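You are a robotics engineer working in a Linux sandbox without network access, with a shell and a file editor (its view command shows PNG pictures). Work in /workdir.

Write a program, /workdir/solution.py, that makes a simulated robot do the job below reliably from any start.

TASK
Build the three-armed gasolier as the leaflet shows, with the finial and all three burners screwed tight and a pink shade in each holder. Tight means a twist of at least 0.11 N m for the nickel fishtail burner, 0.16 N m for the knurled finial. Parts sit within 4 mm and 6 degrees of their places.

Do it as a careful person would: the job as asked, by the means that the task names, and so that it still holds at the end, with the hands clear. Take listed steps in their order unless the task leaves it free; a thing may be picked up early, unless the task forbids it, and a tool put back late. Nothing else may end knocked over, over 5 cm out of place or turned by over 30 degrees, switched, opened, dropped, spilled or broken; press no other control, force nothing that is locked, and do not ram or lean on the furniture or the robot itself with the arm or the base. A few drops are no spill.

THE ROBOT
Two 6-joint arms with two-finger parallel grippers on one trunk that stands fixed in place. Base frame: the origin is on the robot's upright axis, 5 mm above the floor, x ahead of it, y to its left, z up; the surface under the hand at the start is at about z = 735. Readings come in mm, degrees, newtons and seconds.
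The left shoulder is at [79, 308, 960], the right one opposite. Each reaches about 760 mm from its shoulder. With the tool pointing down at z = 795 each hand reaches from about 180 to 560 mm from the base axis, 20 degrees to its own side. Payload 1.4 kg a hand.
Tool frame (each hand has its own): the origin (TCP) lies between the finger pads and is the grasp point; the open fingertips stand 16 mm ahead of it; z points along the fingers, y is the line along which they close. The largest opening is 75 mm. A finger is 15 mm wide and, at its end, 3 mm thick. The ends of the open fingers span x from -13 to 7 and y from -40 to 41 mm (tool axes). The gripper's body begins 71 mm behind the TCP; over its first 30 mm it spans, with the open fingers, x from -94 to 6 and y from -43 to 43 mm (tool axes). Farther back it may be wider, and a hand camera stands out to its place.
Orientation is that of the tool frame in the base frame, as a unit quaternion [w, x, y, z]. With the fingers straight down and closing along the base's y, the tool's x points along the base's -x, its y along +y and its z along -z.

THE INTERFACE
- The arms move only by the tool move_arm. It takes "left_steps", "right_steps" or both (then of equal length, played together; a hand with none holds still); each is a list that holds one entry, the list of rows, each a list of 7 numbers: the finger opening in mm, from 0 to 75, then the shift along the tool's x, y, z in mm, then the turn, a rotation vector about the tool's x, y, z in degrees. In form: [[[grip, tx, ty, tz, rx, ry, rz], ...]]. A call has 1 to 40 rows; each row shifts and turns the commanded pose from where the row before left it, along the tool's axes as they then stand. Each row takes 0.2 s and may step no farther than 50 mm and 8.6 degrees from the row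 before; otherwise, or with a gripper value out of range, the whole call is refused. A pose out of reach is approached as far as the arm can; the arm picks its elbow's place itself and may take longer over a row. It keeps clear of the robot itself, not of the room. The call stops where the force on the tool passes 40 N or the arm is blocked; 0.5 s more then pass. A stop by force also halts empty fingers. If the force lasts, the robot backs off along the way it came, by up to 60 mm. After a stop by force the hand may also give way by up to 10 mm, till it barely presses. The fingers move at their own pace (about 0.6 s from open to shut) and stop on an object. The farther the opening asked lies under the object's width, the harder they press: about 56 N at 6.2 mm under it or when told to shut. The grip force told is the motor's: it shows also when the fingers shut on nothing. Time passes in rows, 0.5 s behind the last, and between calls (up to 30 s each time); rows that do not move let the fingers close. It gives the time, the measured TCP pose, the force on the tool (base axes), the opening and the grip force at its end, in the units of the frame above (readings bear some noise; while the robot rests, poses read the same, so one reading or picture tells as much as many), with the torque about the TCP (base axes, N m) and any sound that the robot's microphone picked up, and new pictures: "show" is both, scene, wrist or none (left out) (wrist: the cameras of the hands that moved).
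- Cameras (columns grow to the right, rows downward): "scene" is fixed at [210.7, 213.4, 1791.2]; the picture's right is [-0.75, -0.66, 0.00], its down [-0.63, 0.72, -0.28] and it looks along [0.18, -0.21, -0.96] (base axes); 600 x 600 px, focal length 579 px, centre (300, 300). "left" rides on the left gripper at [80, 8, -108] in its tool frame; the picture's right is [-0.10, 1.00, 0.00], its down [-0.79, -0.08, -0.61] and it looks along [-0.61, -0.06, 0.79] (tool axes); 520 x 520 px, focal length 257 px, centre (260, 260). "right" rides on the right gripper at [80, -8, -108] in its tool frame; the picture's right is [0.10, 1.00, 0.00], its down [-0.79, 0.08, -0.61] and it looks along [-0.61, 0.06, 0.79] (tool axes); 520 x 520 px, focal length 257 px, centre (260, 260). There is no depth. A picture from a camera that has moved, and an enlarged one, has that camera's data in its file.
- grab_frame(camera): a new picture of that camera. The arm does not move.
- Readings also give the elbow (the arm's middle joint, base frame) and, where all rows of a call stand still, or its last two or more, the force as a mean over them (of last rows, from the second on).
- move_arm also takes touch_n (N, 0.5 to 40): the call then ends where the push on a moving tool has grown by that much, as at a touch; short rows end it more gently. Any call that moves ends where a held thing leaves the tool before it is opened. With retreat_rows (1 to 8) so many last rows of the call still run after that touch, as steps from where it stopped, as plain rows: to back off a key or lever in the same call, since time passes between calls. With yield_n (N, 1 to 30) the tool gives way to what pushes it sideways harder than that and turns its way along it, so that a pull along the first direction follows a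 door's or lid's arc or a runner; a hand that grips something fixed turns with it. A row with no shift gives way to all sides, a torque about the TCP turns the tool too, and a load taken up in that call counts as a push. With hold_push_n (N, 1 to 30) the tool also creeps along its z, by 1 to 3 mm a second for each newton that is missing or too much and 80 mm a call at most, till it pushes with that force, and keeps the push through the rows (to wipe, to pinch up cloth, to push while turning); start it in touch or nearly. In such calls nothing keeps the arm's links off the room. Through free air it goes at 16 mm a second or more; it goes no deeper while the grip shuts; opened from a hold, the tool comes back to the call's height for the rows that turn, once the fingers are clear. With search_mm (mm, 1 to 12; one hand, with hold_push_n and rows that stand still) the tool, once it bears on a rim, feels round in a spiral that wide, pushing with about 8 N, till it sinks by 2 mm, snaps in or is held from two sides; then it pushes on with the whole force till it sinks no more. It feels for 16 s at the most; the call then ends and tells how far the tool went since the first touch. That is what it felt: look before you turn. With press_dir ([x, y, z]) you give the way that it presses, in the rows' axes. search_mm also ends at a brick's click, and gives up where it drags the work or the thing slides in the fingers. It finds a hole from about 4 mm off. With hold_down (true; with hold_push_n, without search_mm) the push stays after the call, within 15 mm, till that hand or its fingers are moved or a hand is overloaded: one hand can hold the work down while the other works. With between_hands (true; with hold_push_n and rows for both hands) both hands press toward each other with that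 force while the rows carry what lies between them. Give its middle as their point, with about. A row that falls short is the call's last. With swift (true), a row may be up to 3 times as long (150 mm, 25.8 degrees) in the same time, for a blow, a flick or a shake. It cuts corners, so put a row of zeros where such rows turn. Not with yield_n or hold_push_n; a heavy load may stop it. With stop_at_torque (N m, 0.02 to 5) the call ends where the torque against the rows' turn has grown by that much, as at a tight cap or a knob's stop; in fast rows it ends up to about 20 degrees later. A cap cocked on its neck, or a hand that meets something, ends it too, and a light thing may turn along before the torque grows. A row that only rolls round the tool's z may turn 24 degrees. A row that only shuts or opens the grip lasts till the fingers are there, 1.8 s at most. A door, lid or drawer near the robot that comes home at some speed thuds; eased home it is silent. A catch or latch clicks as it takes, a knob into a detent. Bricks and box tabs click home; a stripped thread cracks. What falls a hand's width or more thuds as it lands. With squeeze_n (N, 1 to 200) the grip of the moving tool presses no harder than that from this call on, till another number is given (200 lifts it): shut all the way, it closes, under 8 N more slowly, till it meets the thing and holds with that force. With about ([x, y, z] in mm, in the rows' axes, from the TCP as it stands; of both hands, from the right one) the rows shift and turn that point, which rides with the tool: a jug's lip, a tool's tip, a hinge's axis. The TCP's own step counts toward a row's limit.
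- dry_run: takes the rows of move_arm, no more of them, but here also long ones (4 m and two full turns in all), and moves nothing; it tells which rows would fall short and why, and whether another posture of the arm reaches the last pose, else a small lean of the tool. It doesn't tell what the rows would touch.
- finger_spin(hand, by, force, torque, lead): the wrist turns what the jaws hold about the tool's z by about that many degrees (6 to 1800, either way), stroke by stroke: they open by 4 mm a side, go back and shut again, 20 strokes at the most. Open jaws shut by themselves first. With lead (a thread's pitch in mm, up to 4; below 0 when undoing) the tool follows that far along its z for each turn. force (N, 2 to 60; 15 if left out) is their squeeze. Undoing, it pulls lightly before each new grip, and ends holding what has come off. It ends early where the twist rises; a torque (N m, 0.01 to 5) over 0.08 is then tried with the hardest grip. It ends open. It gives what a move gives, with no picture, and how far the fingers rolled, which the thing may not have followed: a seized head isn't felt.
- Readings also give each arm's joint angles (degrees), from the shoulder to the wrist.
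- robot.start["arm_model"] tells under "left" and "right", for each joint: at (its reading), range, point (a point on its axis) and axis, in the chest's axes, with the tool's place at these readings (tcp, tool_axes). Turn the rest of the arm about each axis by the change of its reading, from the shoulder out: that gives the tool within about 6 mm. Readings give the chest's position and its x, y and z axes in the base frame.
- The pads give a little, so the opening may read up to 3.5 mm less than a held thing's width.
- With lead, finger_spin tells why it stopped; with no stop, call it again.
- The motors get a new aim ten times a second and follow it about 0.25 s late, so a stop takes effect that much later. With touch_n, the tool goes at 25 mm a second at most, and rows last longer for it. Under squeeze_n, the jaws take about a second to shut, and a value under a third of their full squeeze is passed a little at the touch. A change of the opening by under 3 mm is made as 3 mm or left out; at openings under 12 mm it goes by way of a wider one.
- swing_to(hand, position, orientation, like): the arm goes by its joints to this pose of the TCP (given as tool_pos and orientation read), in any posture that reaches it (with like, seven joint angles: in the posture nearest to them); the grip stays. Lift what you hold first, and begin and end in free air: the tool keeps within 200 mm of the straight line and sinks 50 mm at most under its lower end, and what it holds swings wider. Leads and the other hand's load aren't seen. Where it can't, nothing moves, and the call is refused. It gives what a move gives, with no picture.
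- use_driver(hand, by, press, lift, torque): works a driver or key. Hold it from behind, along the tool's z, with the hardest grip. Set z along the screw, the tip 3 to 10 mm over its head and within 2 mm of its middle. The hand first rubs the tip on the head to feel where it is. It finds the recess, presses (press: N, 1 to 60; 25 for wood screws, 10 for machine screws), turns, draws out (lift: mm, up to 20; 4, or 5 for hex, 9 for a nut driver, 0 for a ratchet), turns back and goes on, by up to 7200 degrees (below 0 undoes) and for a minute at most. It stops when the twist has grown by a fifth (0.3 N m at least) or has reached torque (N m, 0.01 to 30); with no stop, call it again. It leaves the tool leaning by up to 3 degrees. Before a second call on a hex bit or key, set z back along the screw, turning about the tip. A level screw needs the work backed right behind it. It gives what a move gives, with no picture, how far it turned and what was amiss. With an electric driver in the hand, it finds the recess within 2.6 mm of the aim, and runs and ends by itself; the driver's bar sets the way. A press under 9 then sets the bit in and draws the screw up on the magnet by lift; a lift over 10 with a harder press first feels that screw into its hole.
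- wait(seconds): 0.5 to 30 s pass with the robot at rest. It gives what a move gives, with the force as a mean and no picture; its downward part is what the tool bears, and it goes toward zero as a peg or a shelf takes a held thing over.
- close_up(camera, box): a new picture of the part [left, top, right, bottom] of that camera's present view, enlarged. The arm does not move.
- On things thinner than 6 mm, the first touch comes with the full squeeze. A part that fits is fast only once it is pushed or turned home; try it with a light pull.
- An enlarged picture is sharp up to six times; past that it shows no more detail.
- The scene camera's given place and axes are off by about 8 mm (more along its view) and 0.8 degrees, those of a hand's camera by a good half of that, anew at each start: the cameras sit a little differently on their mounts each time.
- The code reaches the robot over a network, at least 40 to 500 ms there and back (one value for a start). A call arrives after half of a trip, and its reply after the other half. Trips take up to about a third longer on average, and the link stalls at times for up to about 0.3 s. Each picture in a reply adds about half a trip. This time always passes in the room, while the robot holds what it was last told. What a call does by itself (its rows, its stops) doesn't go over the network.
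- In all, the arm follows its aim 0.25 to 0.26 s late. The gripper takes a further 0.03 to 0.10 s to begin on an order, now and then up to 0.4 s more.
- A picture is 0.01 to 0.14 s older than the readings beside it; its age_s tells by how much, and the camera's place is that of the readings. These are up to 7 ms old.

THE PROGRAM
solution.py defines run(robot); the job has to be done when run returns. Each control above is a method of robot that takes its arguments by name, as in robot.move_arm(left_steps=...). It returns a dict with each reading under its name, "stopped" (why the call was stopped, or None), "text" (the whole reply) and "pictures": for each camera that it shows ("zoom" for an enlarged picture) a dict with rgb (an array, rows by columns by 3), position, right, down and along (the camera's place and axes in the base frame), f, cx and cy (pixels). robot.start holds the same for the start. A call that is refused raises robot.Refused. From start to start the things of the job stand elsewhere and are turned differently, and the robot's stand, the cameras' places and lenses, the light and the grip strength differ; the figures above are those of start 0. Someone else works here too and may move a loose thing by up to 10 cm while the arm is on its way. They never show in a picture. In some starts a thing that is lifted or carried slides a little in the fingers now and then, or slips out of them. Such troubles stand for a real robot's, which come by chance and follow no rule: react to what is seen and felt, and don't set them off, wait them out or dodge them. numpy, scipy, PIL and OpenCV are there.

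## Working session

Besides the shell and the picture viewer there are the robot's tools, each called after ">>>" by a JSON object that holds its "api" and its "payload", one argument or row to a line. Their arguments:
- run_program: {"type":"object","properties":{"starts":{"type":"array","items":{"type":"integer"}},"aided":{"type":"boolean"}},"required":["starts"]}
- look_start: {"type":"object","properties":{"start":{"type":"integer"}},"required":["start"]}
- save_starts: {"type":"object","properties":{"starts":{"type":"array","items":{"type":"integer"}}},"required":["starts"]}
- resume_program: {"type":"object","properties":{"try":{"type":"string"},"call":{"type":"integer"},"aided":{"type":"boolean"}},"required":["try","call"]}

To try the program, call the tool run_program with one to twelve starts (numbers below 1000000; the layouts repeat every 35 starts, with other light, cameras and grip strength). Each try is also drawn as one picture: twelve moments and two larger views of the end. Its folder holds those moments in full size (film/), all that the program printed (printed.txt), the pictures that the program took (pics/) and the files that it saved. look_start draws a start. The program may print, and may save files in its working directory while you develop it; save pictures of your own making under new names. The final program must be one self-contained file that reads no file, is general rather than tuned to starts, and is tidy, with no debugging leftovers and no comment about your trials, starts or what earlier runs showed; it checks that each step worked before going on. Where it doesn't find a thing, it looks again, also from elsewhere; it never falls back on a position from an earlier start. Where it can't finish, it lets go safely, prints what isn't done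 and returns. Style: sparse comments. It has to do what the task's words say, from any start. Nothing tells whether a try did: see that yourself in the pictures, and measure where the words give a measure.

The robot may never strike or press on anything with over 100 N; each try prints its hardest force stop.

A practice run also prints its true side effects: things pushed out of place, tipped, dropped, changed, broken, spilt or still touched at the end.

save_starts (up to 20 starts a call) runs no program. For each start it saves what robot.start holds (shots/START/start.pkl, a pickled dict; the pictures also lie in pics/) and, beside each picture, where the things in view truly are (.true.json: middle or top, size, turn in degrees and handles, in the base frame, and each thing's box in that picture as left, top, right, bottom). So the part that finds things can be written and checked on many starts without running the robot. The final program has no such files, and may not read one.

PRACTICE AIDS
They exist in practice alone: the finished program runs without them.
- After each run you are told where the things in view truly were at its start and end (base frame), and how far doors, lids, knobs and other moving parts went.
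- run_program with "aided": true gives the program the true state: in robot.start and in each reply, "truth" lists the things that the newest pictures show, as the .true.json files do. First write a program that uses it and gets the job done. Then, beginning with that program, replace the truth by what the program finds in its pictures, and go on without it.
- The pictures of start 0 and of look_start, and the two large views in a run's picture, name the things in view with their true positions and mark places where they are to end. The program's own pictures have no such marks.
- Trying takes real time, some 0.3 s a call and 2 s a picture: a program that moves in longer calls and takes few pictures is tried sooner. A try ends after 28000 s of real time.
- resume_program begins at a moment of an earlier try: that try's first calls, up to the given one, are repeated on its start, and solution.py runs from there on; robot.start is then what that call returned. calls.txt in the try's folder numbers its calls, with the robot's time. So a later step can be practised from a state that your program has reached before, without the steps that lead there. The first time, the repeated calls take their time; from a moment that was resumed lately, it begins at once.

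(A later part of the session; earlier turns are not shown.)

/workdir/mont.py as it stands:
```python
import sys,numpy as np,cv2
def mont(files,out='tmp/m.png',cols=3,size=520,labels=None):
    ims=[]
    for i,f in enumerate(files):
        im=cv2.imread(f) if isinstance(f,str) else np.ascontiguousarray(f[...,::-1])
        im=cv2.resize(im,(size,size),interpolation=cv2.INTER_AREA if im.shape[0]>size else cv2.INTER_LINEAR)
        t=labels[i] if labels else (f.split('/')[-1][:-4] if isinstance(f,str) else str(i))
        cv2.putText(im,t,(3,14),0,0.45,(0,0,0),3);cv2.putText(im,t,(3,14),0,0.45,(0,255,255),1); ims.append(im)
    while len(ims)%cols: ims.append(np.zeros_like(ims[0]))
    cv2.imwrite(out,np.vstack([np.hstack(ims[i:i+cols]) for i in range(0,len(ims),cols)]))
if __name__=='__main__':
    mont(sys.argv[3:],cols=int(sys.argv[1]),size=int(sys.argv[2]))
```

>>> {"api": "run_program", "payload": {
  "starts": [106,107,109,111,112,113,114,116,117,118,125,136],
  "aided": true
}}

```text
start 106: the program ran to its end; ended at 217 s after 182 calls; force stops 0; side effects: none; picture: runs/012_start106/film.png
truly, at the start (base frame, mm): gasolier stand middle [477.0, 169.0, 799.0], turned -84.0 degrees; scroll arm middle [367.0, 262.0, 758.0], turned 96.0 degrees; pierced glass holder middle [470.0, -112.0, 749.0], turned 117.0 degrees; pink tulip shade middle [577.0, -304.0, 761.0], turned -164.0 degrees; scroll arm middle [627.0, 500.0, 758.0], turned -31.0 degrees; pierced glass holder middle [278.0, -228.0, 748.0], turned -108.0 degrees; pink tulip shade middle [270.0, 138.0, 766.0], turned -148.0 degrees; scroll arm middle [234.0, 365.0, 763.0], turned -73.0 degrees; pierced glass holder middle [641.0, -121.0, 740.0], turned -123.0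 degrees; pink tulip shade middle [467.0, -284.0, 766.0], turned 156.0 degrees; bronze hub cover middle [485.0, 391.0, 749.0], turned -110.0 degrees; nickel fishtail burner middle [338.0, 105.0, 742.0], turned 152.0 degrees; nickel fishtail burner middle [404.0, -113.0, 760.0], turned -86.0 degrees; nickel fishtail burner middle [574.0, -15.0, 742.0], turned 17.0 degrees; knurled finial middle [400.0, 573.0, 754.0], turned 103.0 degrees; gasolier glass parts board middle [419.0, -112.0, 737.0], turned -86.0 degrees
truly, at the end (base frame, mm): gasolier stand middle [477.0, 169.0, 799.0], turned -84.0 degrees; scroll arm middle [367.0, 262.0, 758.0], turned 96.0 degrees; pierced glass holder middle [470.0, -112.0, 749.0], turned 117.0 degrees; pink tulip shade middle [577.0, -304.0, 761.0], turned -164.0 degrees; scroll arm middle [627.0, 500.0, 758.0], turned -31.0 degrees; pierced glass holder middle [278.0, -228.0, 748.0], turned -108.0 degrees; pink tulip shade middle [270.0, 138.0, 766.0], turned -148.0 degrees; scroll arm middle [234.0, 365.0, 763.0], turned -73.0 degrees; pierced glass holder middle [641.0, -121.0, 740.0], turned -123.0 degrees; pink tulip shade middle [467.0, -284.0, 766.0], turned 156.0 degrees; bronze hub cover middle [485.0, 391.0, 749.0], turned -110.0 degrees; nickel fishtail burner middle [338.0, 105.0, 742.0], turned 152.0 degrees; nickel fishtail burner middle [404.0, -113.0, 760.0], turned -86.0 degrees; nickel fishtail burner middle [574.0, -15.0, 742.0], turned 17.0 degrees; knurled finial middle [400.0, 573.0, 754.0], turned 103.0 degrees; gasolier arm parts board middle [378.0, 456.0, 746.0], turned -86.0 degrees

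start 107: the program ran to its end; ended at 188 s after 181 calls; force stops 0; side effects: none; picture: runs/012_start107/film.png
truly, at the start (base frame, mm): gasolier stand middle [474.0, 169.0, 814.0], turned -83.0 degrees; scroll arm middle [632.0, 523.0, 772.0], turned 115.0 degrees; pierced glass holder middle [607.0, -82.0, 755.0], turned -6.0 degrees; pink tulip shade middle [298.0, -12.0, 791.0], turned -140.0 degrees; scroll arm middle [518.0, 286.0, 772.0], turned -173.0 degrees; pierced glass holder middle [469.0, -298.0, 755.0], turned -96.0 degrees; pink tulip shade middle [613.0, 83.0, 775.0], turned 165.0 degrees; scroll arm middle [445.0, 463.0, 782.0], turned -88.0 degrees; pierced glass holder middle [335.0, -160.0, 764.0], turned -141.0 degrees; pink tulip shade middle [446.0, -202.0, 791.0], turned 164.0 degrees; bronze hub cover middle [250.0, 510.0, 763.0], turned -165.0 degrees; nickel fishtail burner middle [305.0, 128.0, 757.0], turned -174.0 degrees; nickel fishtail burner middle [406.0, -113.0, 775.0], turned -88.0 degrees; nickel fishtail burner middle [415.0, 19.0, 766.0], turned 124.0 degrees; knurled finial middle [312.0, 343.0, 769.0], turned 53.0 degrees; gasolier glass parts board middle [421.0, -113.0, 752.0], turned -88.0 degrees
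truly, at the end (base frame, mm): gasolier stand middle [474.0, 169.0, 814.0], turned -83.0 degrees; scroll arm middle [632.0, 523.0, 772.0], turned 115.0 degrees; pierced glass holder middle [607.0, -82.0, 755.0], turned -6.0 degrees; pink tulip shade middle [298.0, -12.0, 791.0], turned -140.0 degrees; scroll arm middle [518.0, 286.0, 772.0], turned -173.0 degrees; pierced glass holder middle [469.0, -298.0, 755.0], turned -96.0 degrees; pink tulip shade middle [613.0, 83.0, 775.0], turned 165.0 degrees; scroll arm middle [445.0, 463.0, 782.0], turned -88.0 degrees; pierced glass holder middle [335.0, -160.0, 764.0], turned -141.0 degrees; pink tulip shade middle [503.0, -190.0, 791.0], turned 164.0 degrees; bronze hub cover middle [250.0, 510.0, 763.0], turned -165.0 degrees; nickel fishtail burner middle [305.0, 128.0, 757.0], turned -174.0 degrees; nickel fishtail burner middle [406.0, -113.0, 775.0], turned -88.0 degrees; nickel fishtail burner middle [415.0, 19.0, 766.0], turned 124.0 degrees; knurled finial middle [312.0, 343.0, 769.0], turned 53.0 degrees; gasolier glass parts board middle [421.0, -113.0, 752.0], turned -88.0 degrees

start 109: the program ran to its end; ended at 231 s after 181 calls; force stops 0; side effects: none; picture: runs/012_start109/film.png
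truly, at the start (base frame, mm): gasolier stand middle [439.0, 176.0, 802.0], turned -89.0 degrees; scroll arm middle [231.0, 556.0, 766.0], turned -98.0 degrees; pierced glass holder middle [233.0, -39.0, 751.0], turned 33.0 degrees; pink tulip shade middle [308.0, 167.0, 769.0], turned 23.0 degrees; scroll arm middle [217.0, 200.0, 760.0], turned -91.0 degrees; pierced glass holder middle [511.0, -316.0, 742.0], turned 29.0 degrees; pink tulip shade middle [463.0, 23.0, 778.0], turned 71.0 degrees; scroll arm middle [409.0, 282.0, 760.0], turned 168.0 degrees; pierced glass holder middle [319.0, 41.0, 747.0], turned -144.0 degrees; pink tulip shade middle [479.0, -95.0, 778.0], turned -118.0 degrees; bronze hub cover middle [433.0, 380.0, 751.0], turned -70.0 degrees; nickel fishtail burner middle [556.0, -202.0, 744.0], turned -144.0 degrees; nickel fishtail burner middle [369.0, -111.0, 763.0], turned -88.0 degrees; nickel fishtail burner middle [506.0, -243.0, 754.0], turned 175.0 degrees; knurled finial middle [372.0, 567.0, 756.0], turned -160.0 degrees; gasolier glass parts board middle [384.0, -111.0, 739.0], turned -88.0 degrees
truly, at the end (base frame, mm): gasolier stand middle [439.0, 176.0, 802.0], turned -89.0 degrees; scroll arm middle [231.0, 556.0, 766.0], turned -98.0 degrees; pierced glass holder middle [233.0, -39.0, 751.0], turned 33.0 degrees; pink tulip shade middle [308.0, 167.0, 769.0], turned 23.0 degrees; scroll arm middle [217.0, 200.0, 760.0], turned -91.0 degrees; pink tulip shade middle [463.0, 23.0, 778.0], turned 71.0 degrees; scroll arm middle [409.0, 282.0, 760.0], turned 168.0 degrees; pierced glass holder middle [319.0, 41.0, 747.0], turned -144.0 degrees; pink tulip shade middle [479.0, -95.0, 778.0], turned -118.0 degrees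; bronze hub cover middle [433.0, 380.0, 751.0], turned -70.0 degrees; nickel fishtail burner middle [556.0, -202.0, 744.0], turned -144.0 degrees; nickel fishtail burner middle [369.0, -111.0, 763.0], turned -88.0 degrees; nickel fishtail burner middle [506.0, -243.0, 754.0], turned 175.0 degrees; knurled finial middle [372.0, 567.0, 756.0], turned -160.0 degrees; gasolier arm parts board middle [368.0, 459.0, 748.0], turned -88.0 degrees; gasolier glass parts board middle [384.0, -111.0, 739.0], turned -88.0 degrees

start 111: the program ran to its end; ended at 226 s after 181 calls; force stops 0; side effects: none; picture: runs/012_start111/film.png
truly, at the start (base frame, mm): gasolier stand middle [429.0, 161.0, 809.0], turned -106.0 degrees; scroll arm middle [235.0, 423.0, 773.0], turned -13.0 degrees; pierced glass holder middle [594.0, -299.0, 750.0], turned -112.0 degrees; pink tulip shade middle [266.0, 157.0, 776.0], turned 82.0 degrees; scroll arm middle [542.0, 444.0, 767.0], turned -81.0 degrees; pierced glass holder middle [347.0, -74.0, 759.0], turned 178.0 degrees; pink tulip shade middle [609.0, -174.0, 776.0], turned 80.0 degrees; scroll arm middle [389.0, 570.0, 773.0], turned -87.0 degrees; pierced glass holder middle [245.0, -66.0, 759.0], turned -178.0 degrees; pink tulip shade middle [361.0, 80.0, 771.0], turned -178.0 degrees; bronze hub cover middle [418.0, 329.0, 759.0], turned 33.0 degrees; nickel fishtail burner middle [350.0, -261.0, 761.0], turned 144.0 degrees; nickel fishtail burner middle [361.0, -128.0, 770.0], turned -89.0 degrees; nickel fishtail burner middle [424.0, -107.0, 761.0], turned 45.0 degrees; knurled finial middle [327.0, 464.0, 764.0], turned -30.0 degrees; gasolier glass parts board middle [376.0, -128.0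, 747.0], turned -89.0 degrees
truly, at the end (base frame, mm): gasolier stand middle [429.0, 161.0, 809.0], turned -106.0 degrees; scroll arm middle [235.0, 423.0, 773.0], turned -13.0 degrees; pierced glass holder middle [594.0, -299.0, 750.0], turned -112.0 degrees; pink tulip shade middle [266.0, 157.0, 776.0], turned 82.0 degrees; scroll arm middle [542.0, 444.0, 767.0], turned -81.0 degrees; pierced glass holder middle [347.0, -74.0, 759.0], turned 178.0 degrees; pink tulip shade middle [609.0, -174.0, 776.0], turned 80.0 degrees; scroll arm middle [389.0, 570.0, 773.0], turned -87.0 degrees; pierced glass holder middle [245.0, -66.0, 759.0], turned -178.0 degrees; pink tulip shade middle [361.0, 80.0, 771.0], turned -178.0 degrees; bronze hub cover middle [418.0, 329.0, 759.0], turned 33.0 degrees; nickel fishtail burner middle [350.0, -261.0, 761.0], turned 144.0 degrees; nickel fishtail burner middle [361.0, -128.0, 770.0], turned -89.0 degrees; nickel fishtail burner middle [424.0, -107.0, 761.0], turned 45.0 degrees; knurled finial middle [327.0, 464.0, 764.0], turned -30.0 degrees; gasolier leaflet middle [654.0, 156.0, 875.0], turned -86.0 degrees

start 112: the program ran to its end; ended at 233 s after 181 calls; force stops 0; side effects: none; picture: runs/012_start112/film.png
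truly, at the start (base frame, mm): gasolier stand middle [428.0, 148.0, 808.0], turned -73.0 degrees; scroll arm middle [220.0, 478.0, 772.0], turned -56.0 degrees; pierced glass holder middle [225.0, 29.0, 756.0], turned 110.0 degrees; pink tulip shade middle [301.0, -317.0, 775.0], turned 156.0 degrees; scroll arm middle [227.0, 307.0, 766.0], turned -54.0 degrees; pierced glass holder middle [228.0, 166.0, 748.0], turned 48.0 degrees; pink tulip shade middle [625.0, -127.0, 775.0], turned -175.0 degrees; scroll arm middle [302.0, 343.0, 772.0], turned 95.0 degrees; pierced glass holder middle [217.0, -195.0, 758.0], turned -174.0 degrees; pink tulip shade middle [391.0, -34.0, 784.0], turned -90.0 degrees; bronze hub cover middle [331.0, 581.0, 757.0], turned -12.0 degrees; nickel fishtail burner middle [435.0, 285.0, 750.0], turned 119.0 degrees; nickel fishtail burner middle [331.0, -114.0, 769.0], turned -92.0 degrees; nickel fishtail burner middle [235.0, -104.0, 760.0], turned 35.0 degrees; knurled finial middle [384.0, 515.0, 762.0], turned -132.0 degrees; gasolier arm parts board middle [362.0, 455.0, 754.0], turned -92.0 degrees
truly, at the end (base frame, mm): gasolier stand middle [428.0, 148.0, 808.0], turned -73.0 degrees; scroll arm middle [220.0, 478.0, 772.0], turned -56.0 degrees; pierced glass holder middle [225.0, 29.0, 756.0], turned 110.0 degrees; pink tulip shade middle [301.0, -317.0, 775.0], turned 156.0 degrees; pierced glass holder middle [228.0, 166.0, 748.0], turned 48.0 degrees; pink tulip shade middle [625.0, -127.0, 775.0], turned -175.0 degrees; pierced glass holder middle [217.0, -195.0, 758.0], turned -174.0 degrees; pink tulip shade middle [391.0, -34.0, 784.0], turned -90.0 degrees; bronze hub cover middle [331.0, 581.0, 757.0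], turned -12.0 degrees; nickel fishtail burner middle [435.0, 285.0, 750.0], turned 119.0 degrees; nickel fishtail burner middle [331.0, -114.0, 769.0], turned -92.0 degrees; nickel fishtail burner middle [235.0, -104.0, 760.0], turned 35.0 degrees; knurled finial middle [384.0, 515.0, 762.0], turned -132.0 degrees; gasolier glass parts board middle [346.0, -115.0, 745.0], turned -92.0 degrees; gasolier leaflet middle [654.0, 160.0, 873.0], turned -99.0 degrees; gasolier arm parts board middle [362.0, 455.0, 754.0], turned -92.0 degrees

start 113: the program ran to its end; ended at 199 s after 181 calls; force stops 0; side effects: none; picture: runs/012_start113/film.png
truly, at the start (base frame, mm): gasolier stand middle [469.0, 184.0, 813.0], turned -90.0 degrees; scroll arm middle [285.0, 497.0, 777.0], turned -14.0 degrees; pierced glass holder middle [300.0, 99.0, 754.0], turned -24.0 degrees; pink tulip shade middle [442.0, -11.0, 790.0], turned 47.0 degrees; scroll arm middle [647.0, 520.0, 772.0], turned -95.0 degrees; pierced glass holder middle [301.0, -240.0, 761.0], turned 0.0 degrees; pink tulip shade middle [403.0, -183.0, 790.0], turned -77.0 degrees; scroll arm middle [295.0, 358.0, 777.0], turned 97.0 degrees; pierced glass holder middle [527.0, -303.0, 754.0], turned 14.0 degrees; pink tulip shade middle [658.0, -99.0, 780.0], turned 144.0 degrees; bronze hub cover middle [555.0, 404.0, 762.0], turned -24.0 degrees; nickel fishtail burner middle [345.0, 261.0, 756.0], turned 140.0 degrees; nickel fishtail burner middle [405.0, -97.0, 774.0], turned -89.0 degrees; nickel fishtail burner middle [501.0, 99.0, 756.0], turned 179.0 degrees; knurled finial middle [468.0, 276.0, 758.0], turned -8.0 degrees; gasolier glass parts board middle [420.0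, -97.0, 751.0], turned -89.0 degrees
truly, at the end (base frame, mm): gasolier stand middle [388.0, 177.0, 813.0], turned -87.0 degrees; scroll arm middle [285.0, 497.0, 777.0], turned -14.0 degrees; pierced glass holder middle [300.0, 99.0, 754.0], turned -24.0 degrees; pink tulip shade middle [442.0, -11.0, 790.0], turned 47.0 degrees; scroll arm middle [647.0, 520.0, 772.0], turned -95.0 degrees; pierced glass holder middle [301.0, -240.0, 761.0], turned 0.0 degrees; pink tulip shade middle [403.0, -183.0, 790.0], turned -77.0 degrees; scroll arm middle [295.0, 358.0, 777.0], turned 97.0 degrees; pierced glass holder middle [527.0, -303.0, 754.0], turned 14.0 degrees; pink tulip shade middle [658.0, -99.0, 780.0], turned 144.0 degrees; bronze hub cover middle [555.0, 404.0, 762.0], turned -24.0 degrees; nickel fishtail burner middle [345.0, 261.0, 756.0], turned 140.0 degrees; nickel fishtail burner middle [405.0, -97.0, 774.0], turned -89.0 degrees; nickel fishtail burner middle [501.0, 99.0, 756.0], turned 179.0 degrees; knurled finial middle [468.0, 276.0, 758.0], turned -8.0 degrees; gasolier arm parts board middle [406.0, 473.0, 760.0], turned -89.0 degrees

start 114: the program ran to its end; ended at 188 s after 181 calls; force stops 0; side effects: none; picture: runs/012_start114/film.png
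truly, at the start (base frame, mm): gasolier stand middle [484.0, 171.0, 815.0], turned -96.0 degrees; scroll arm middle [654.0, 458.0, 773.0], turned -106.0 degrees; pierced glass holder middle [282.0, 163.0, 755.0], turned 135.0 degrees; pink tulip shade middle [543.0, 54.0, 782.0], turned 90.0 degrees; scroll arm middle [517.0, 334.0, 779.0], turned 135.0 degrees; pierced glass holder middle [319.0, 69.0, 755.0], turned 9.0 degrees; pink tulip shade middle [620.0, -208.0, 776.0], turned 32.0 degrees; scroll arm middle [291.0, 261.0, 773.0], turned 149.0 degrees; pierced glass holder middle [262.0, -303.0, 755.0], turned -95.0 degrees; pink tulip shade middle [389.0, -303.0, 782.0], turned 114.0 degrees; bronze hub cover middle [411.0, 305.0, 761.0], turned -125.0 degrees; nickel fishtail burner middle [483.0, -265.0, 759.0], turned -36.0 degrees; nickel fishtail burner middle [384.0, -117.0, 776.0], turned -89.0 degrees; nickel fishtail burner middle [427.0, 47.0, 757.0], turned -60.0 degrees; knurled finial middle [462.0, 438.0, 769.0], turned 152.0 degrees; gasolier arm parts board middle [385.0, 453.0, 761.0], turned -89.0 degrees
truly, at the end (base frame, mm): gasolier stand middle [484.0, 171.0, 815.0], turned -96.0 degrees; scroll arm middle [654.0, 458.0, 773.0], turned -106.0 degrees; pierced glass holder middle [282.0, 163.0, 755.0], turned 135.0 degrees; pink tulip shade middle [543.0, 54.0, 782.0], turned 90.0 degrees; scroll arm middle [517.0, 334.0, 779.0], turned 135.0 degrees; pierced glass holder middle [319.0, 69.0, 755.0], turned 9.0 degrees; pink tulip shade middle [620.0, -208.0, 776.0], turned 32.0 degrees; scroll arm middle [291.0, 261.0, 773.0], turned 149.0 degrees; pierced glass holder middle [262.0, -303.0, 755.0], turned -95.0 degrees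; pink tulip shade middle [389.0, -303.0, 782.0], turned 114.0 degrees; bronze hub cover middle [357.0, 295.0, 760.0], turned -157.0 degrees; nickel fishtail burner middle [483.0, -265.0, 759.0], turned -36.0 degrees; nickel fishtail burner middle [384.0, -117.0, 776.0], turned -89.0 degrees; nickel fishtail burner middle [427.0, 47.0, 757.0], turned -60.0 degrees; knurled finial middle [462.0, 438.0, 769.0], turned 152.0 degrees; gasolier arm parts board middle [385.0, 453.0, 761.0], turned -89.0 degrees

start 116: the program ran to its end; ended at 202 s after 181 calls; force stops 0; side effects: none; picture: runs/012_start116/film.png
truly, at the start (base frame, mm): gasolier stand middle [500.0, 158.0, 806.0], turned -93.0 degrees; scroll arm middle [327.0, 255.0, 770.0], turned 44.0 degrees; pierced glass holder middle [362.0, -220.0, 756.0], turned 105.0 degrees; pink tulip shade middle [549.0, -116.0, 782.0], turned 37.0 degrees; scroll arm middle [243.0, 327.0, 770.0], turned -76.0 degrees; pierced glass holder middle [328.0, 137.0, 746.0], turned -75.0 degrees; pink tulip shade middle [347.0, -345.0, 773.0], turned -53.0 degrees; scroll arm middle [430.0, 420.0, 774.0], turned -86.0 degrees; pierced glass holder middle [326.0, 42.0, 746.0], turned -106.0 degrees; pink tulip shade middle [588.0, -361.0, 767.0], turned 9.0 degrees; bronze hub cover middle [662.0, 409.0, 746.0], turned 75.0 degrees; nickel fishtail burner middle [517.0, 63.0, 748.0], turned -158.0 degrees; nickel fishtail burner middle [426.0, -163.0, 767.0], turned -84.0 degrees; nickel fishtail burner middle [640.0, -114.0, 748.0], turned -25.0 degrees; knurled finial middle [564.0, 412.0, 751.0], turned 21.0 degrees; gasolier arm parts board middle [385.0, 413.0, 753.0], turned -86.0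 degrees
truly, at the end (base frame, mm): gasolier stand middle [500.0, 158.0, 806.0], turned -93.0 degrees; scroll arm middle [327.0, 255.0, 770.0], turned 44.0 degrees; pierced glass holder middle [362.0, -220.0, 756.0], turned 105.0 degrees; pink tulip shade middle [549.0, -116.0, 782.0], turned 37.0 degrees; scroll arm middle [243.0, 327.0, 770.0], turned -76.0 degrees; pierced glass holder middle [328.0, 137.0, 746.0], turned -75.0 degrees; scroll arm middle [430.0, 420.0, 774.0], turned -86.0 degrees; pierced glass holder middle [326.0, 42.0, 746.0], turned -106.0 degrees; pink tulip shade middle [588.0, -361.0, 767.0], turned 9.0 degrees; bronze hub cover middle [662.0, 409.0, 746.0], turned 75.0 degrees; nickel fishtail burner middle [517.0, 63.0, 748.0], turned -158.0 degrees; nickel fishtail burner middle [426.0, -163.0, 767.0], turned -84.0 degrees; nickel fishtail burner middle [640.0, -114.0, 748.0], turned -25.0 degrees; knurled finial middle [564.0, 412.0, 751.0], turned 21.0 degrees; gasolier glass parts board middle [441.0, -162.0, 744.0], turned -84.0 degrees; gasolier leaflet middle [727.0, 146.0, 872.0], turned -87.0 degrees

start 117: the program ran to its end; ended at 248 s after 181 calls; force stops 0; side effects: none; picture: runs/012_start117/film.png
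truly, at the start (base frame, mm): gasolier stand middle [455.0, 130.0, 816.0], turned -91.0 degrees; scroll arm middle [659.0, 410.0, 774.0], turned -173.0 degrees; pierced glass holder middle [510.0, -64.0, 766.0], turned -9.0 degrees; pink tulip shade middle [316.0, 30.0, 783.0], turned 0.0 degrees; scroll arm middle [275.0, 218.0, 774.0], turned 3.0 degrees; pierced glass holder middle [292.0, 111.0, 756.0], turned -88.0 degrees; pink tulip shade middle [611.0, -174.0, 783.0], turned -148.0 degrees; scroll arm middle [570.0, 234.0, 774.0], turned -93.0 degrees; pierced glass holder middle [652.0, -264.0, 756.0], turned 178.0 degrees; pink tulip shade middle [463.0, -372.0, 777.0], turned 0.0 degrees; bronze hub cover middle [326.0, 277.0, 764.0], turned -170.0 degrees; nickel fishtail burner middle [489.0, 39.0, 758.0], turned -103.0 degrees; nickel fishtail burner middle [368.0, -163.0, 777.0], turned -95.0 degrees; nickel fishtail burner middle [283.0, -53.0, 768.0], turned 59.0 degrees; knurled finial middle [428.0, 379.0, 770.0], turned -147.0 degrees; gasolier glass parts board middle [383.0, -164.0, 754.0], turned -95.0 degrees
truly, at the end (base frame, mm): gasolier stand middle [455.0, 130.0, 816.0], turned -91.0 degrees; scroll arm middle [659.0, 410.0, 774.0], turned -173.0 degrees; pierced glass holder middle [510.0, -64.0, 766.0], turned -9.0 degrees; pink tulip shade middle [316.0, 30.0, 783.0], turned 0.0 degrees; scroll arm middle [275.0, 218.0, 774.0], turned 3.0 degrees; pierced glass holder middle [292.0, 111.0, 756.0], turned -88.0 degrees; pink tulip shade middle [611.0, -174.0, 783.0], turned -148.0 degrees; scroll arm middle [570.0, 234.0, 774.0], turned -93.0 degrees; pierced glass holder middle [652.0, -264.0, 756.0], turned 178.0 degrees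; pink tulip shade middle [463.0, -372.0, 777.0], turned 0.0 degrees; bronze hub cover middle [326.0, 277.0, 764.0], turned -170.0 degrees; nickel fishtail burner middle [489.0, 39.0, 758.0], turned -103.0 degrees; nickel fishtail burner middle [368.0, -163.0, 777.0], turned -95.0 degrees; nickel fishtail burner middle [283.0, -53.0, 768.0], turned 59.0 degrees; knurled finial middle [428.0, 379.0, 770.0], turned -147.0 degrees; gasolier glass parts board middle [383.0, -164.0, 754.0], turned -95.0 degrees

start 118: the program ran to its end; ended at 219 s after 182 calls; force stops 0; side effects: none; picture: runs/012_start118/film.png
truly, at the start (base frame, mm): gasolier stand middle [559.0, 96.0, 798.0], turned -92.0 degrees; scroll arm middle [355.0, 466.0, 763.0], turned -80.0 degrees; pierced glass holder middle [454.0, -122.0, 748.0], turned -80.0 degrees; pink tulip shade middle [387.0, 67.0, 765.0], turned -120.0 degrees; scroll arm middle [487.0, 496.0, 763.0], turned -115.0 degrees; pierced glass holder middle [461.0, -394.0, 739.0], turned 130.0 degrees; pink tulip shade middle [539.0, -166.0, 775.0], turned -143.0 degrees; scroll arm middle [465.0, 231.0, 762.0], turned 118.0 degrees; pierced glass holder middle [434.0, -294.0, 748.0], turned -13.0 degrees; pink tulip shade middle [700.0, -204.0, 760.0], turned -93.0 degrees; bronze hub cover middle [611.0, 363.0, 748.0], turned 85.0 degrees; nickel fishtail burner middle [297.0, -157.0, 741.0], turned -164.0 degrees; nickel fishtail burner middle [468.0, -202.0, 759.0], turned -92.0 degrees; nickel fishtail burner middle [466.0, -39.0, 741.0], turned 81.0 degrees; knurled finial middle [585.0, -9.0, 743.0], turned 6.0 degrees; gasolier glass parts board middle [483.0, -202.0, 736.0], turned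 -92.0 degrees
truly, at the end (base frame, mm): gasolier stand middle [559.0, 96.0, 798.0], turned -92.0 degrees; scroll arm middle [355.0, 466.0, 763.0], turned -80.0 degrees; pierced glass holder middle [454.0, -122.0, 748.0], turned -80.0 degrees; pink tulip shade middle [387.0, 67.0, 765.0], turned -120.0 degrees; scroll arm middle [487.0, 496.0, 763.0], turned -115.0 degrees; pierced glass holder middle [461.0, -394.0, 739.0], turned 130.0 degrees; pink tulip shade middle [539.0, -166.0, 775.0], turned -143.0 degrees; scroll arm middle [465.0, 231.0, 762.0], turned 118.0 degrees; pierced glass holder middle [434.0, -294.0, 748.0], turned -13.0 degrees; pink tulip shade middle [700.0, -204.0, 760.0], turned -93.0 degrees; bronze hub cover middle [611.0, 363.0, 748.0], turned 85.0 degrees; nickel fishtail burner middle [297.0, -157.0, 741.0], turned -164.0 degrees; nickel fishtail burner middle [468.0, -202.0, 759.0], turned -92.0 degrees; nickel fishtail burner middle [466.0, -39.0, 741.0], turned 81.0 degrees; knurled finial middle [585.0, -9.0, 743.0], turned 6.0 degrees; gasolier arm parts board middle [496.0, 378.0, 745.0], turned -93.0 degrees

start 125: the program ran to its end; ended at 192 s after 181 calls; force stops 0; side effects: none; picture: runs/012_start125/film.png
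truly, at the start (base frame, mm): gasolier stand middle [476.0, 111.0, 806.0], turned -89.0 degrees; scroll arm middle [430.0, 526.0, 770.0], turned -112.0 degrees; pierced glass holder middle [553.0, -1.0, 746.0], turned -101.0 degrees; pink tulip shade middle [480.0, -384.0, 773.0], turned -102.0 degrees; scroll arm middle [331.0, 101.0, 764.0], turned -43.0 degrees; pierced glass holder middle [323.0, -234.0, 755.0], turned 120.0 degrees; pink tulip shade middle [688.0, -214.0, 773.0], turned -131.0 degrees; scroll arm middle [293.0, 284.0, 770.0], turned 39.0 degrees; pierced glass holder middle [391.0, -386.0, 746.0], turned 40.0 degrees; pink tulip shade middle [460.0, -274.0, 782.0], turned 168.0 degrees; bronze hub cover middle [472.0, 281.0, 755.0], turned 28.0 degrees; nickel fishtail burner middle [472.0, 200.0, 748.0], turned 152.0 degrees; nickel fishtail burner middle [406.0, -175.0, 766.0], turned -89.0 degrees; nickel fishtail burner middle [380.0, -20.0, 748.0], turned -66.0 degrees; knurled finial middle [474.0, 415.0, 760.0], turned -96.0 degrees; gasolier arm parts board middle [411.0, 395.0, 752.0], turned -89.0 degrees
truly, at the end (base frame, mm): gasolier stand middle [476.0, 111.0, 806.0], turned -89.0 degrees; scroll arm middle [430.0, 526.0, 770.0], turned -112.0 degrees; pierced glass holder middle [553.0, -1.0, 746.0], turned -101.0 degrees; pink tulip shade middle [469.0, -452.0, 773.0], turned -102.0 degrees; scroll arm middle [331.0, 101.0, 764.0], turned -43.0 degrees; pierced glass holder middle [323.0, -234.0, 755.0], turned 120.0 degrees; pink tulip shade middle [688.0, -214.0, 773.0], turned -131.0 degrees; scroll arm middle [293.0, 284.0, 770.0], turned 39.0 degrees; pierced glass holder middle [391.0, -386.0, 746.0], turned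 40.0 degrees; pink tulip shade middle [460.0, -274.0, 782.0], turned 168.0 degrees; bronze hub cover middle [472.0, 281.0, 755.0], turned 28.0 degrees; nickel fishtail burner middle [472.0, 200.0, 748.0], turned 152.0 degrees; nickel fishtail burner middle [406.0, -175.0, 766.0], turned -89.0 degrees; nickel fishtail burner middle [380.0, -20.0, 748.0], turned -66.0 degrees; knurled finial middle [474.0, 415.0, 760.0], turned -96.0 degrees; gasolier arm parts board middle [411.0, 395.0, 752.0], turned -89.0 degrees

start 136: the program ran to its end; ended at 204 s after 181 calls; force stops 0; side effects: none; picture: runs/012_start136/film.png
truly, at the start (base frame, mm): gasolier stand middle [419.0, 196.0, 800.0], turned -48.0 degrees; scroll arm middle [385.0, 308.0, 758.0], turned 24.0 degrees; pierced glass holder middle [701.0, -74.0, 750.0], turned 107.0 degrees; pink tulip shade middle [549.0, 209.0, 761.0], turned -161.0 degrees; scroll arm middle [260.0, 222.0, 758.0], turned -136.0 degrees; pierced glass holder middle [299.0, 28.0, 740.0], turned 134.0 degrees; pink tulip shade middle [461.0, -28.0, 776.0], turned 19.0 degrees; scroll arm middle [304.0, 149.0, 758.0], turned -59.0 degrees; pierced glass holder middle [461.0, 88.0, 740.0], turned -33.0 degrees; pink tulip shade middle [690.0, -233.0, 767.0], turned -114.0 degrees; bronze hub cover middle [275.0, 473.0, 749.0], turned 85.0 degrees; nickel fishtail burner middle [535.0, -185.0, 752.0], turned 48.0 degrees; nickel fishtail burner middle [554.0, -66.0, 761.0], turned -48.0 degrees; nickel fishtail burner middle [651.0, 106.0, 742.0], turned 14.0 degrees; knurled finial middle [282.0, 306.0, 754.0], turned -67.0 degrees; gasolier glass parts board middle [566.0, -56.0, 738.0],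 turned -48.0 degrees
truly, at the end (base frame, mm): gasolier stand middle [422.0, 226.0, 800.0], turned -47.0 degrees; scroll arm middle [385.0, 308.0, 758.0], turned 24.0 degrees; pierced glass holder middle [701.0, -74.0, 750.0], turned 107.0 degrees; pink tulip shade middle [549.0, 209.0, 761.0], turned -161.0 degrees; scroll arm middle [260.0, 222.0, 758.0], turned -136.0 degrees; pierced glass holder middle [299.0, 28.0, 740.0], turned 134.0 degrees; pink tulip shade middle [461.0, -28.0, 776.0], turned 19.0 degrees; scroll arm middle [304.0, 149.0, 758.0], turned -59.0 degrees; pierced glass holder middle [461.0, 88.0, 740.0], turned -33.0 degrees; pink tulip shade middle [690.0, -233.0, 767.0], turned -114.0 degrees; bronze hub cover middle [275.0, 473.0, 749.0], turned 85.0 degrees; nickel fishtail burner middle [535.0, -185.0, 752.0], turned 48.0 degrees; nickel fishtail burner middle [554.0, -66.0, 761.0], turned -48.0 degrees; nickel fishtail burner middle [651.0, 106.0, 742.0], turned 14.0 degrees; knurled finial middle [282.0, 306.0, 754.0], turned -67.0 degrees; gasolier arm parts board middle [183.0, 367.0, 747.0], turned -48.0 degrees
```

```bash
cd /workdir; sed -n '5,6p;15,16p;31,32p;61,62p' tmp/load.txt; cat runs/012_*/log.txt | tr '\n' ';'
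```

```text
Mem:            3984         602        3288          13         316        3381
 01:19:30 up  1:12,  0 users,  load average: 0.05, 0.04, 0.09
Mem:            3984        1015        2565          13         632        2968
 01:20:45 up  1:13,  0 users,  load average: 0.22, 0.12, 0.11
Mem:            3984        1074        2138          13        1009        2909
 01:22:45 up  1:15,  0 users,  load average: 0.41, 0.19, 0.13
40 287;40 301;40 223;40 263;40 952;40 320;40 247;40 367;40 265;40 250;40 218;40 582;
```

```bash
cd /workdir; (OMP_NUM_THREADS=1 OPENBLAS_NUM_THREADS=1 nohup python fitrun.py runs/012_* > tmp/fitrun.txt 2>&1 &); cat src/e3.py; python mont.py 4 480 runs/007_start2/00{04_grip,05_grip,06_own,07_own,10_grip,15_grip,20_grip,25_grip,30_grip,17_own,27_own,37_own}.png
```

```text
def run(robot):
    g=Rig(robot); h='left'; p=robot.start['pictures']['scene']
    def stand(): return [t for t in g.call('grab_frame',camera='scene')['truth'] if 'stand' in t['name']][0]
    st=stand(); c=np.array(st['centre'])-rot([0,0,st['yaw']+90])@[10,0,0]
    g.go('right',pose(tool_rotation(0),(330,-280,970)))
    d=p['position']-[400,400,900]; az=np.degrees(np.arctan2(d[1],d[0]))
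    for hd,w,pt in ((az-90,75,0),(az-180,75,0),(az-180,20,0),(az-135,40,0),(az-50,40,0),(az-90,0,0)):
        g.grip[h]=w; T=pose(tool_rotation(hd,pt),(400,400,900)); g.go(h,T,T,T,T)
        zoom_at(g,'scene',p,apply(T,[-10,0,-80]),280,'grip'); zoom_at(g,'scene',p,apply(T,[-25,0,-25]),130,'grip'); snap(g,h,'own'); snap(g,h,'own',[160,160,360,360])
    g.grip[h]=60
    R=tool_rotation(-20,10); A=pose(R,c+[0,0,110]); B=pose(R,c+[0,0,50])
    g.go(h,pose(R,(400,400,950)),A); g.go(h,B,mm=10); snap(g,h,'own'); g.grip[h]=0; g.go(h,B,B,B,B,B,B); print(g.state['left_width'],g.err(h)); snap(g,h,'own',[160,160,360,360])
    for d in ((-10,0,0),(-20,0,0),(-30,0,0),(-50,0,0),(-80,0,0),(-70,0,0),(-70,0,10),(-70,0,20),(-70,0,30),(-70,0,45),(-70,0,35),(-70,0,0)):
        g.go(h,pose(R,B[:3,3]+d),mm=4); s=stand(); print(d,g.err(h),s['centre'],s['yaw'],s['tilt'])
    g.grip[h]=60; T=g.cmd[h]; g.go(h,T,T,T,pose(R,T[:3,3]+[0,0,80]))
    g.save()
```

View /workdir/tmp/m.png

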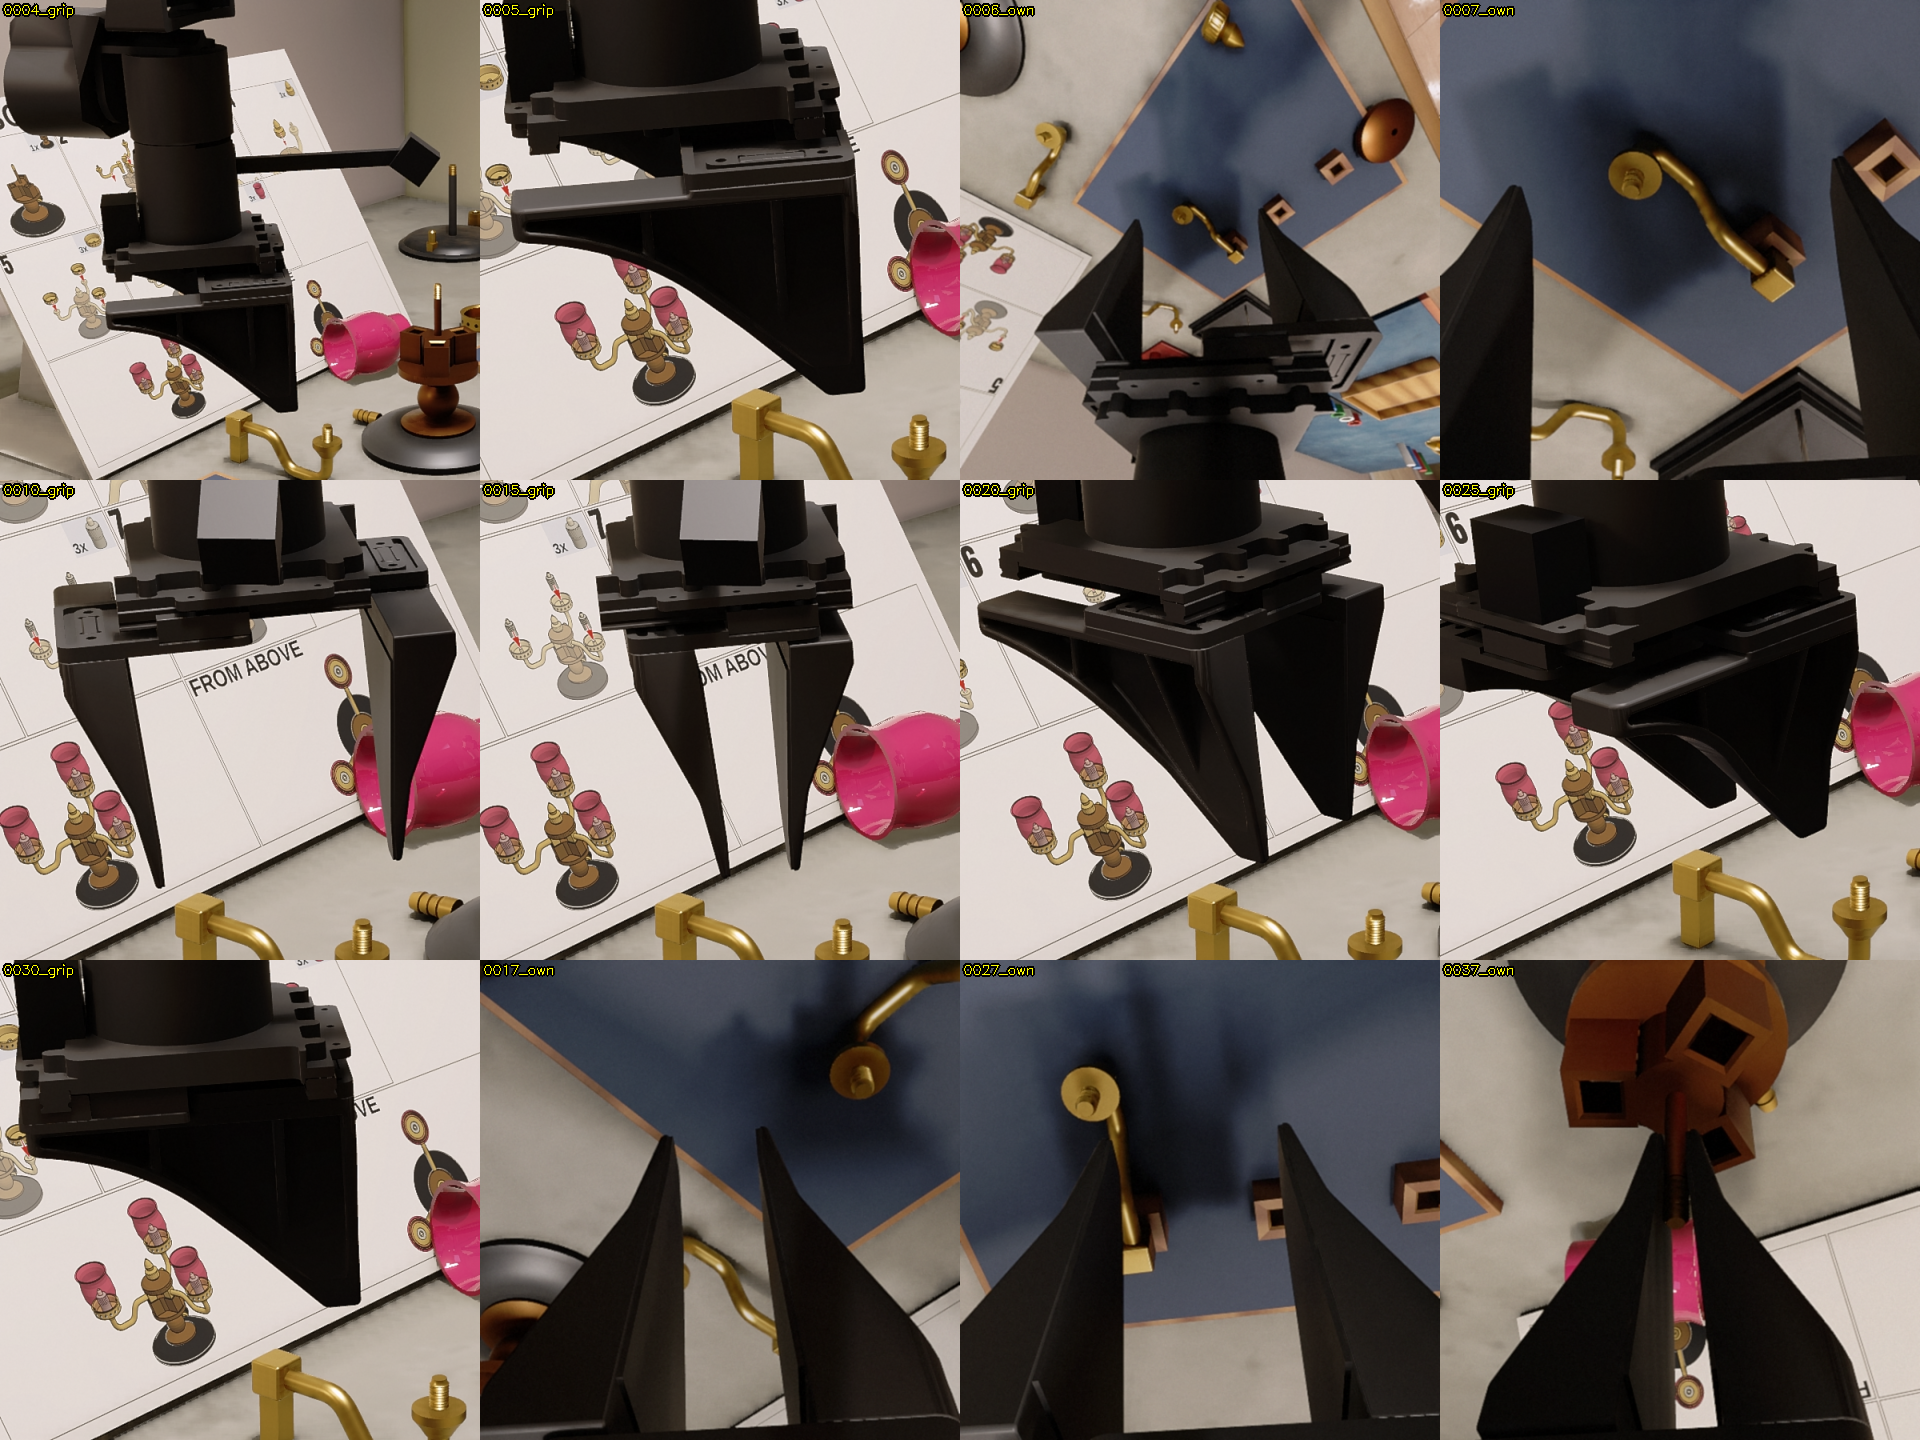

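```bash
cd /workdir && sleep 240; cat tmp/fitrun.txt | cut -c1-260
```

```text
runs/012_start106 18 scores [0.27 0.29 0.31 0.33 0.35 0.38] 0.441222986778543 az [np.float64(2.6), np.float64(5.7), np.float64(2.6), np.float64(3.8), np.float64(2.9), np.float64(1.7)]
  moved shade [446.0, -202.0, 791.0] [503.0, -190.0, 791.0] calls 18 19 t 20.7 hands [array([-257.,  742.,   46.]), array([ 54., 245.,  93.]), array([-257.,  742.,   46.]), array([-106.,   21.,   71.])]
runs/012_start107 19 scores [0.29 0.31 0.32 0.33 0.34 0.34] 0.397480667704047 az [np.float64(2.5), np.float64(2.3), np.float64(5.6), np.float64(4.3), np.float64(4.1)]
runs/012_start109 18 scores [0.22 0.3  0.31 0.33 0.35 0.35] 0.422406108181342 az [np.float64(1.1), np.float64(3.3), np.float64(7.0), np.float64(3.1), np.float64(3.6), np.float64(2.1)]
runs/012_start111 18 scores [0.3  0.3  0.31 0.32 0.33 0.33] 0.4304530050801402 az [np.float64(2.1), np.float64(1.7), np.float64(4.9), np.float64(3.0), np.float64(3.5), np.float64(4.6)]
runs/012_start112 18 scores [0.23 0.24 0.27 0.29 0.31 0.34] 0.44114403932409 az [np.float64(2.8), np.float64(6.7), np.float64(2.7), np.float64(1.3), np.float64(4.3), np.float64(2.8)]
  moved stand [469.0, 184.0, 813.0] [388.0, 177.0, 813.0] calls 92 93 t 99.9 hands [array([-142., -128.,   72.]), array([-206., -393.,  105.]), array([-191.,  376.,  242.]), array([-206., -393.,  105.])]
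runs/012_start113 19 scores [0.14 0.14 0.15 0.16 0.24 0.24] 0.38912606937873906 az [np.float64(1.0), np.float64(3.1), np.float64(2.6), np.float64(4.6), np.float64(3.0), np.float64(2.7), np.float64(4.5)]
  moved cover [411.0, 305.0, 761.0] [357.0, 295.0, 760.0] calls 127 128 t 134.8 hands [array([-60.,  49., 167.]), array([ -59., -263.,  105.]), array([-32.,  18.,  84.]), array([ -59., -263.,  105.])]
runs/012_start114 19 scores [0.09 0.27 0.29 0.3  0.32 0.32] 0.37354765390150574 az [np.float64(5.3), np.float64(0.9), np.float64(8.4), np.float64(2.0), np.float64(4.6), np.float64(5.3), np.float64(2.6)]
runs/012_start116 18 scores [0.07 0.07 0.22 0.22 0.3  0.34] 0.43397817160736046 az [np.float64(5.3), np.float64(3.0), np.float64(3.4), np.float64(1.8), np.float64(1.2), np.float64(3.3)]
runs/012_start117 18 scores [0.17 0.29 0.31 0.32 0.33 0.35] 0.4377702468669083 az [np.float64(1.2), np.float64(7.3), np.float64(5.3), np.float64(5.2), np.float64(4.7)]
```

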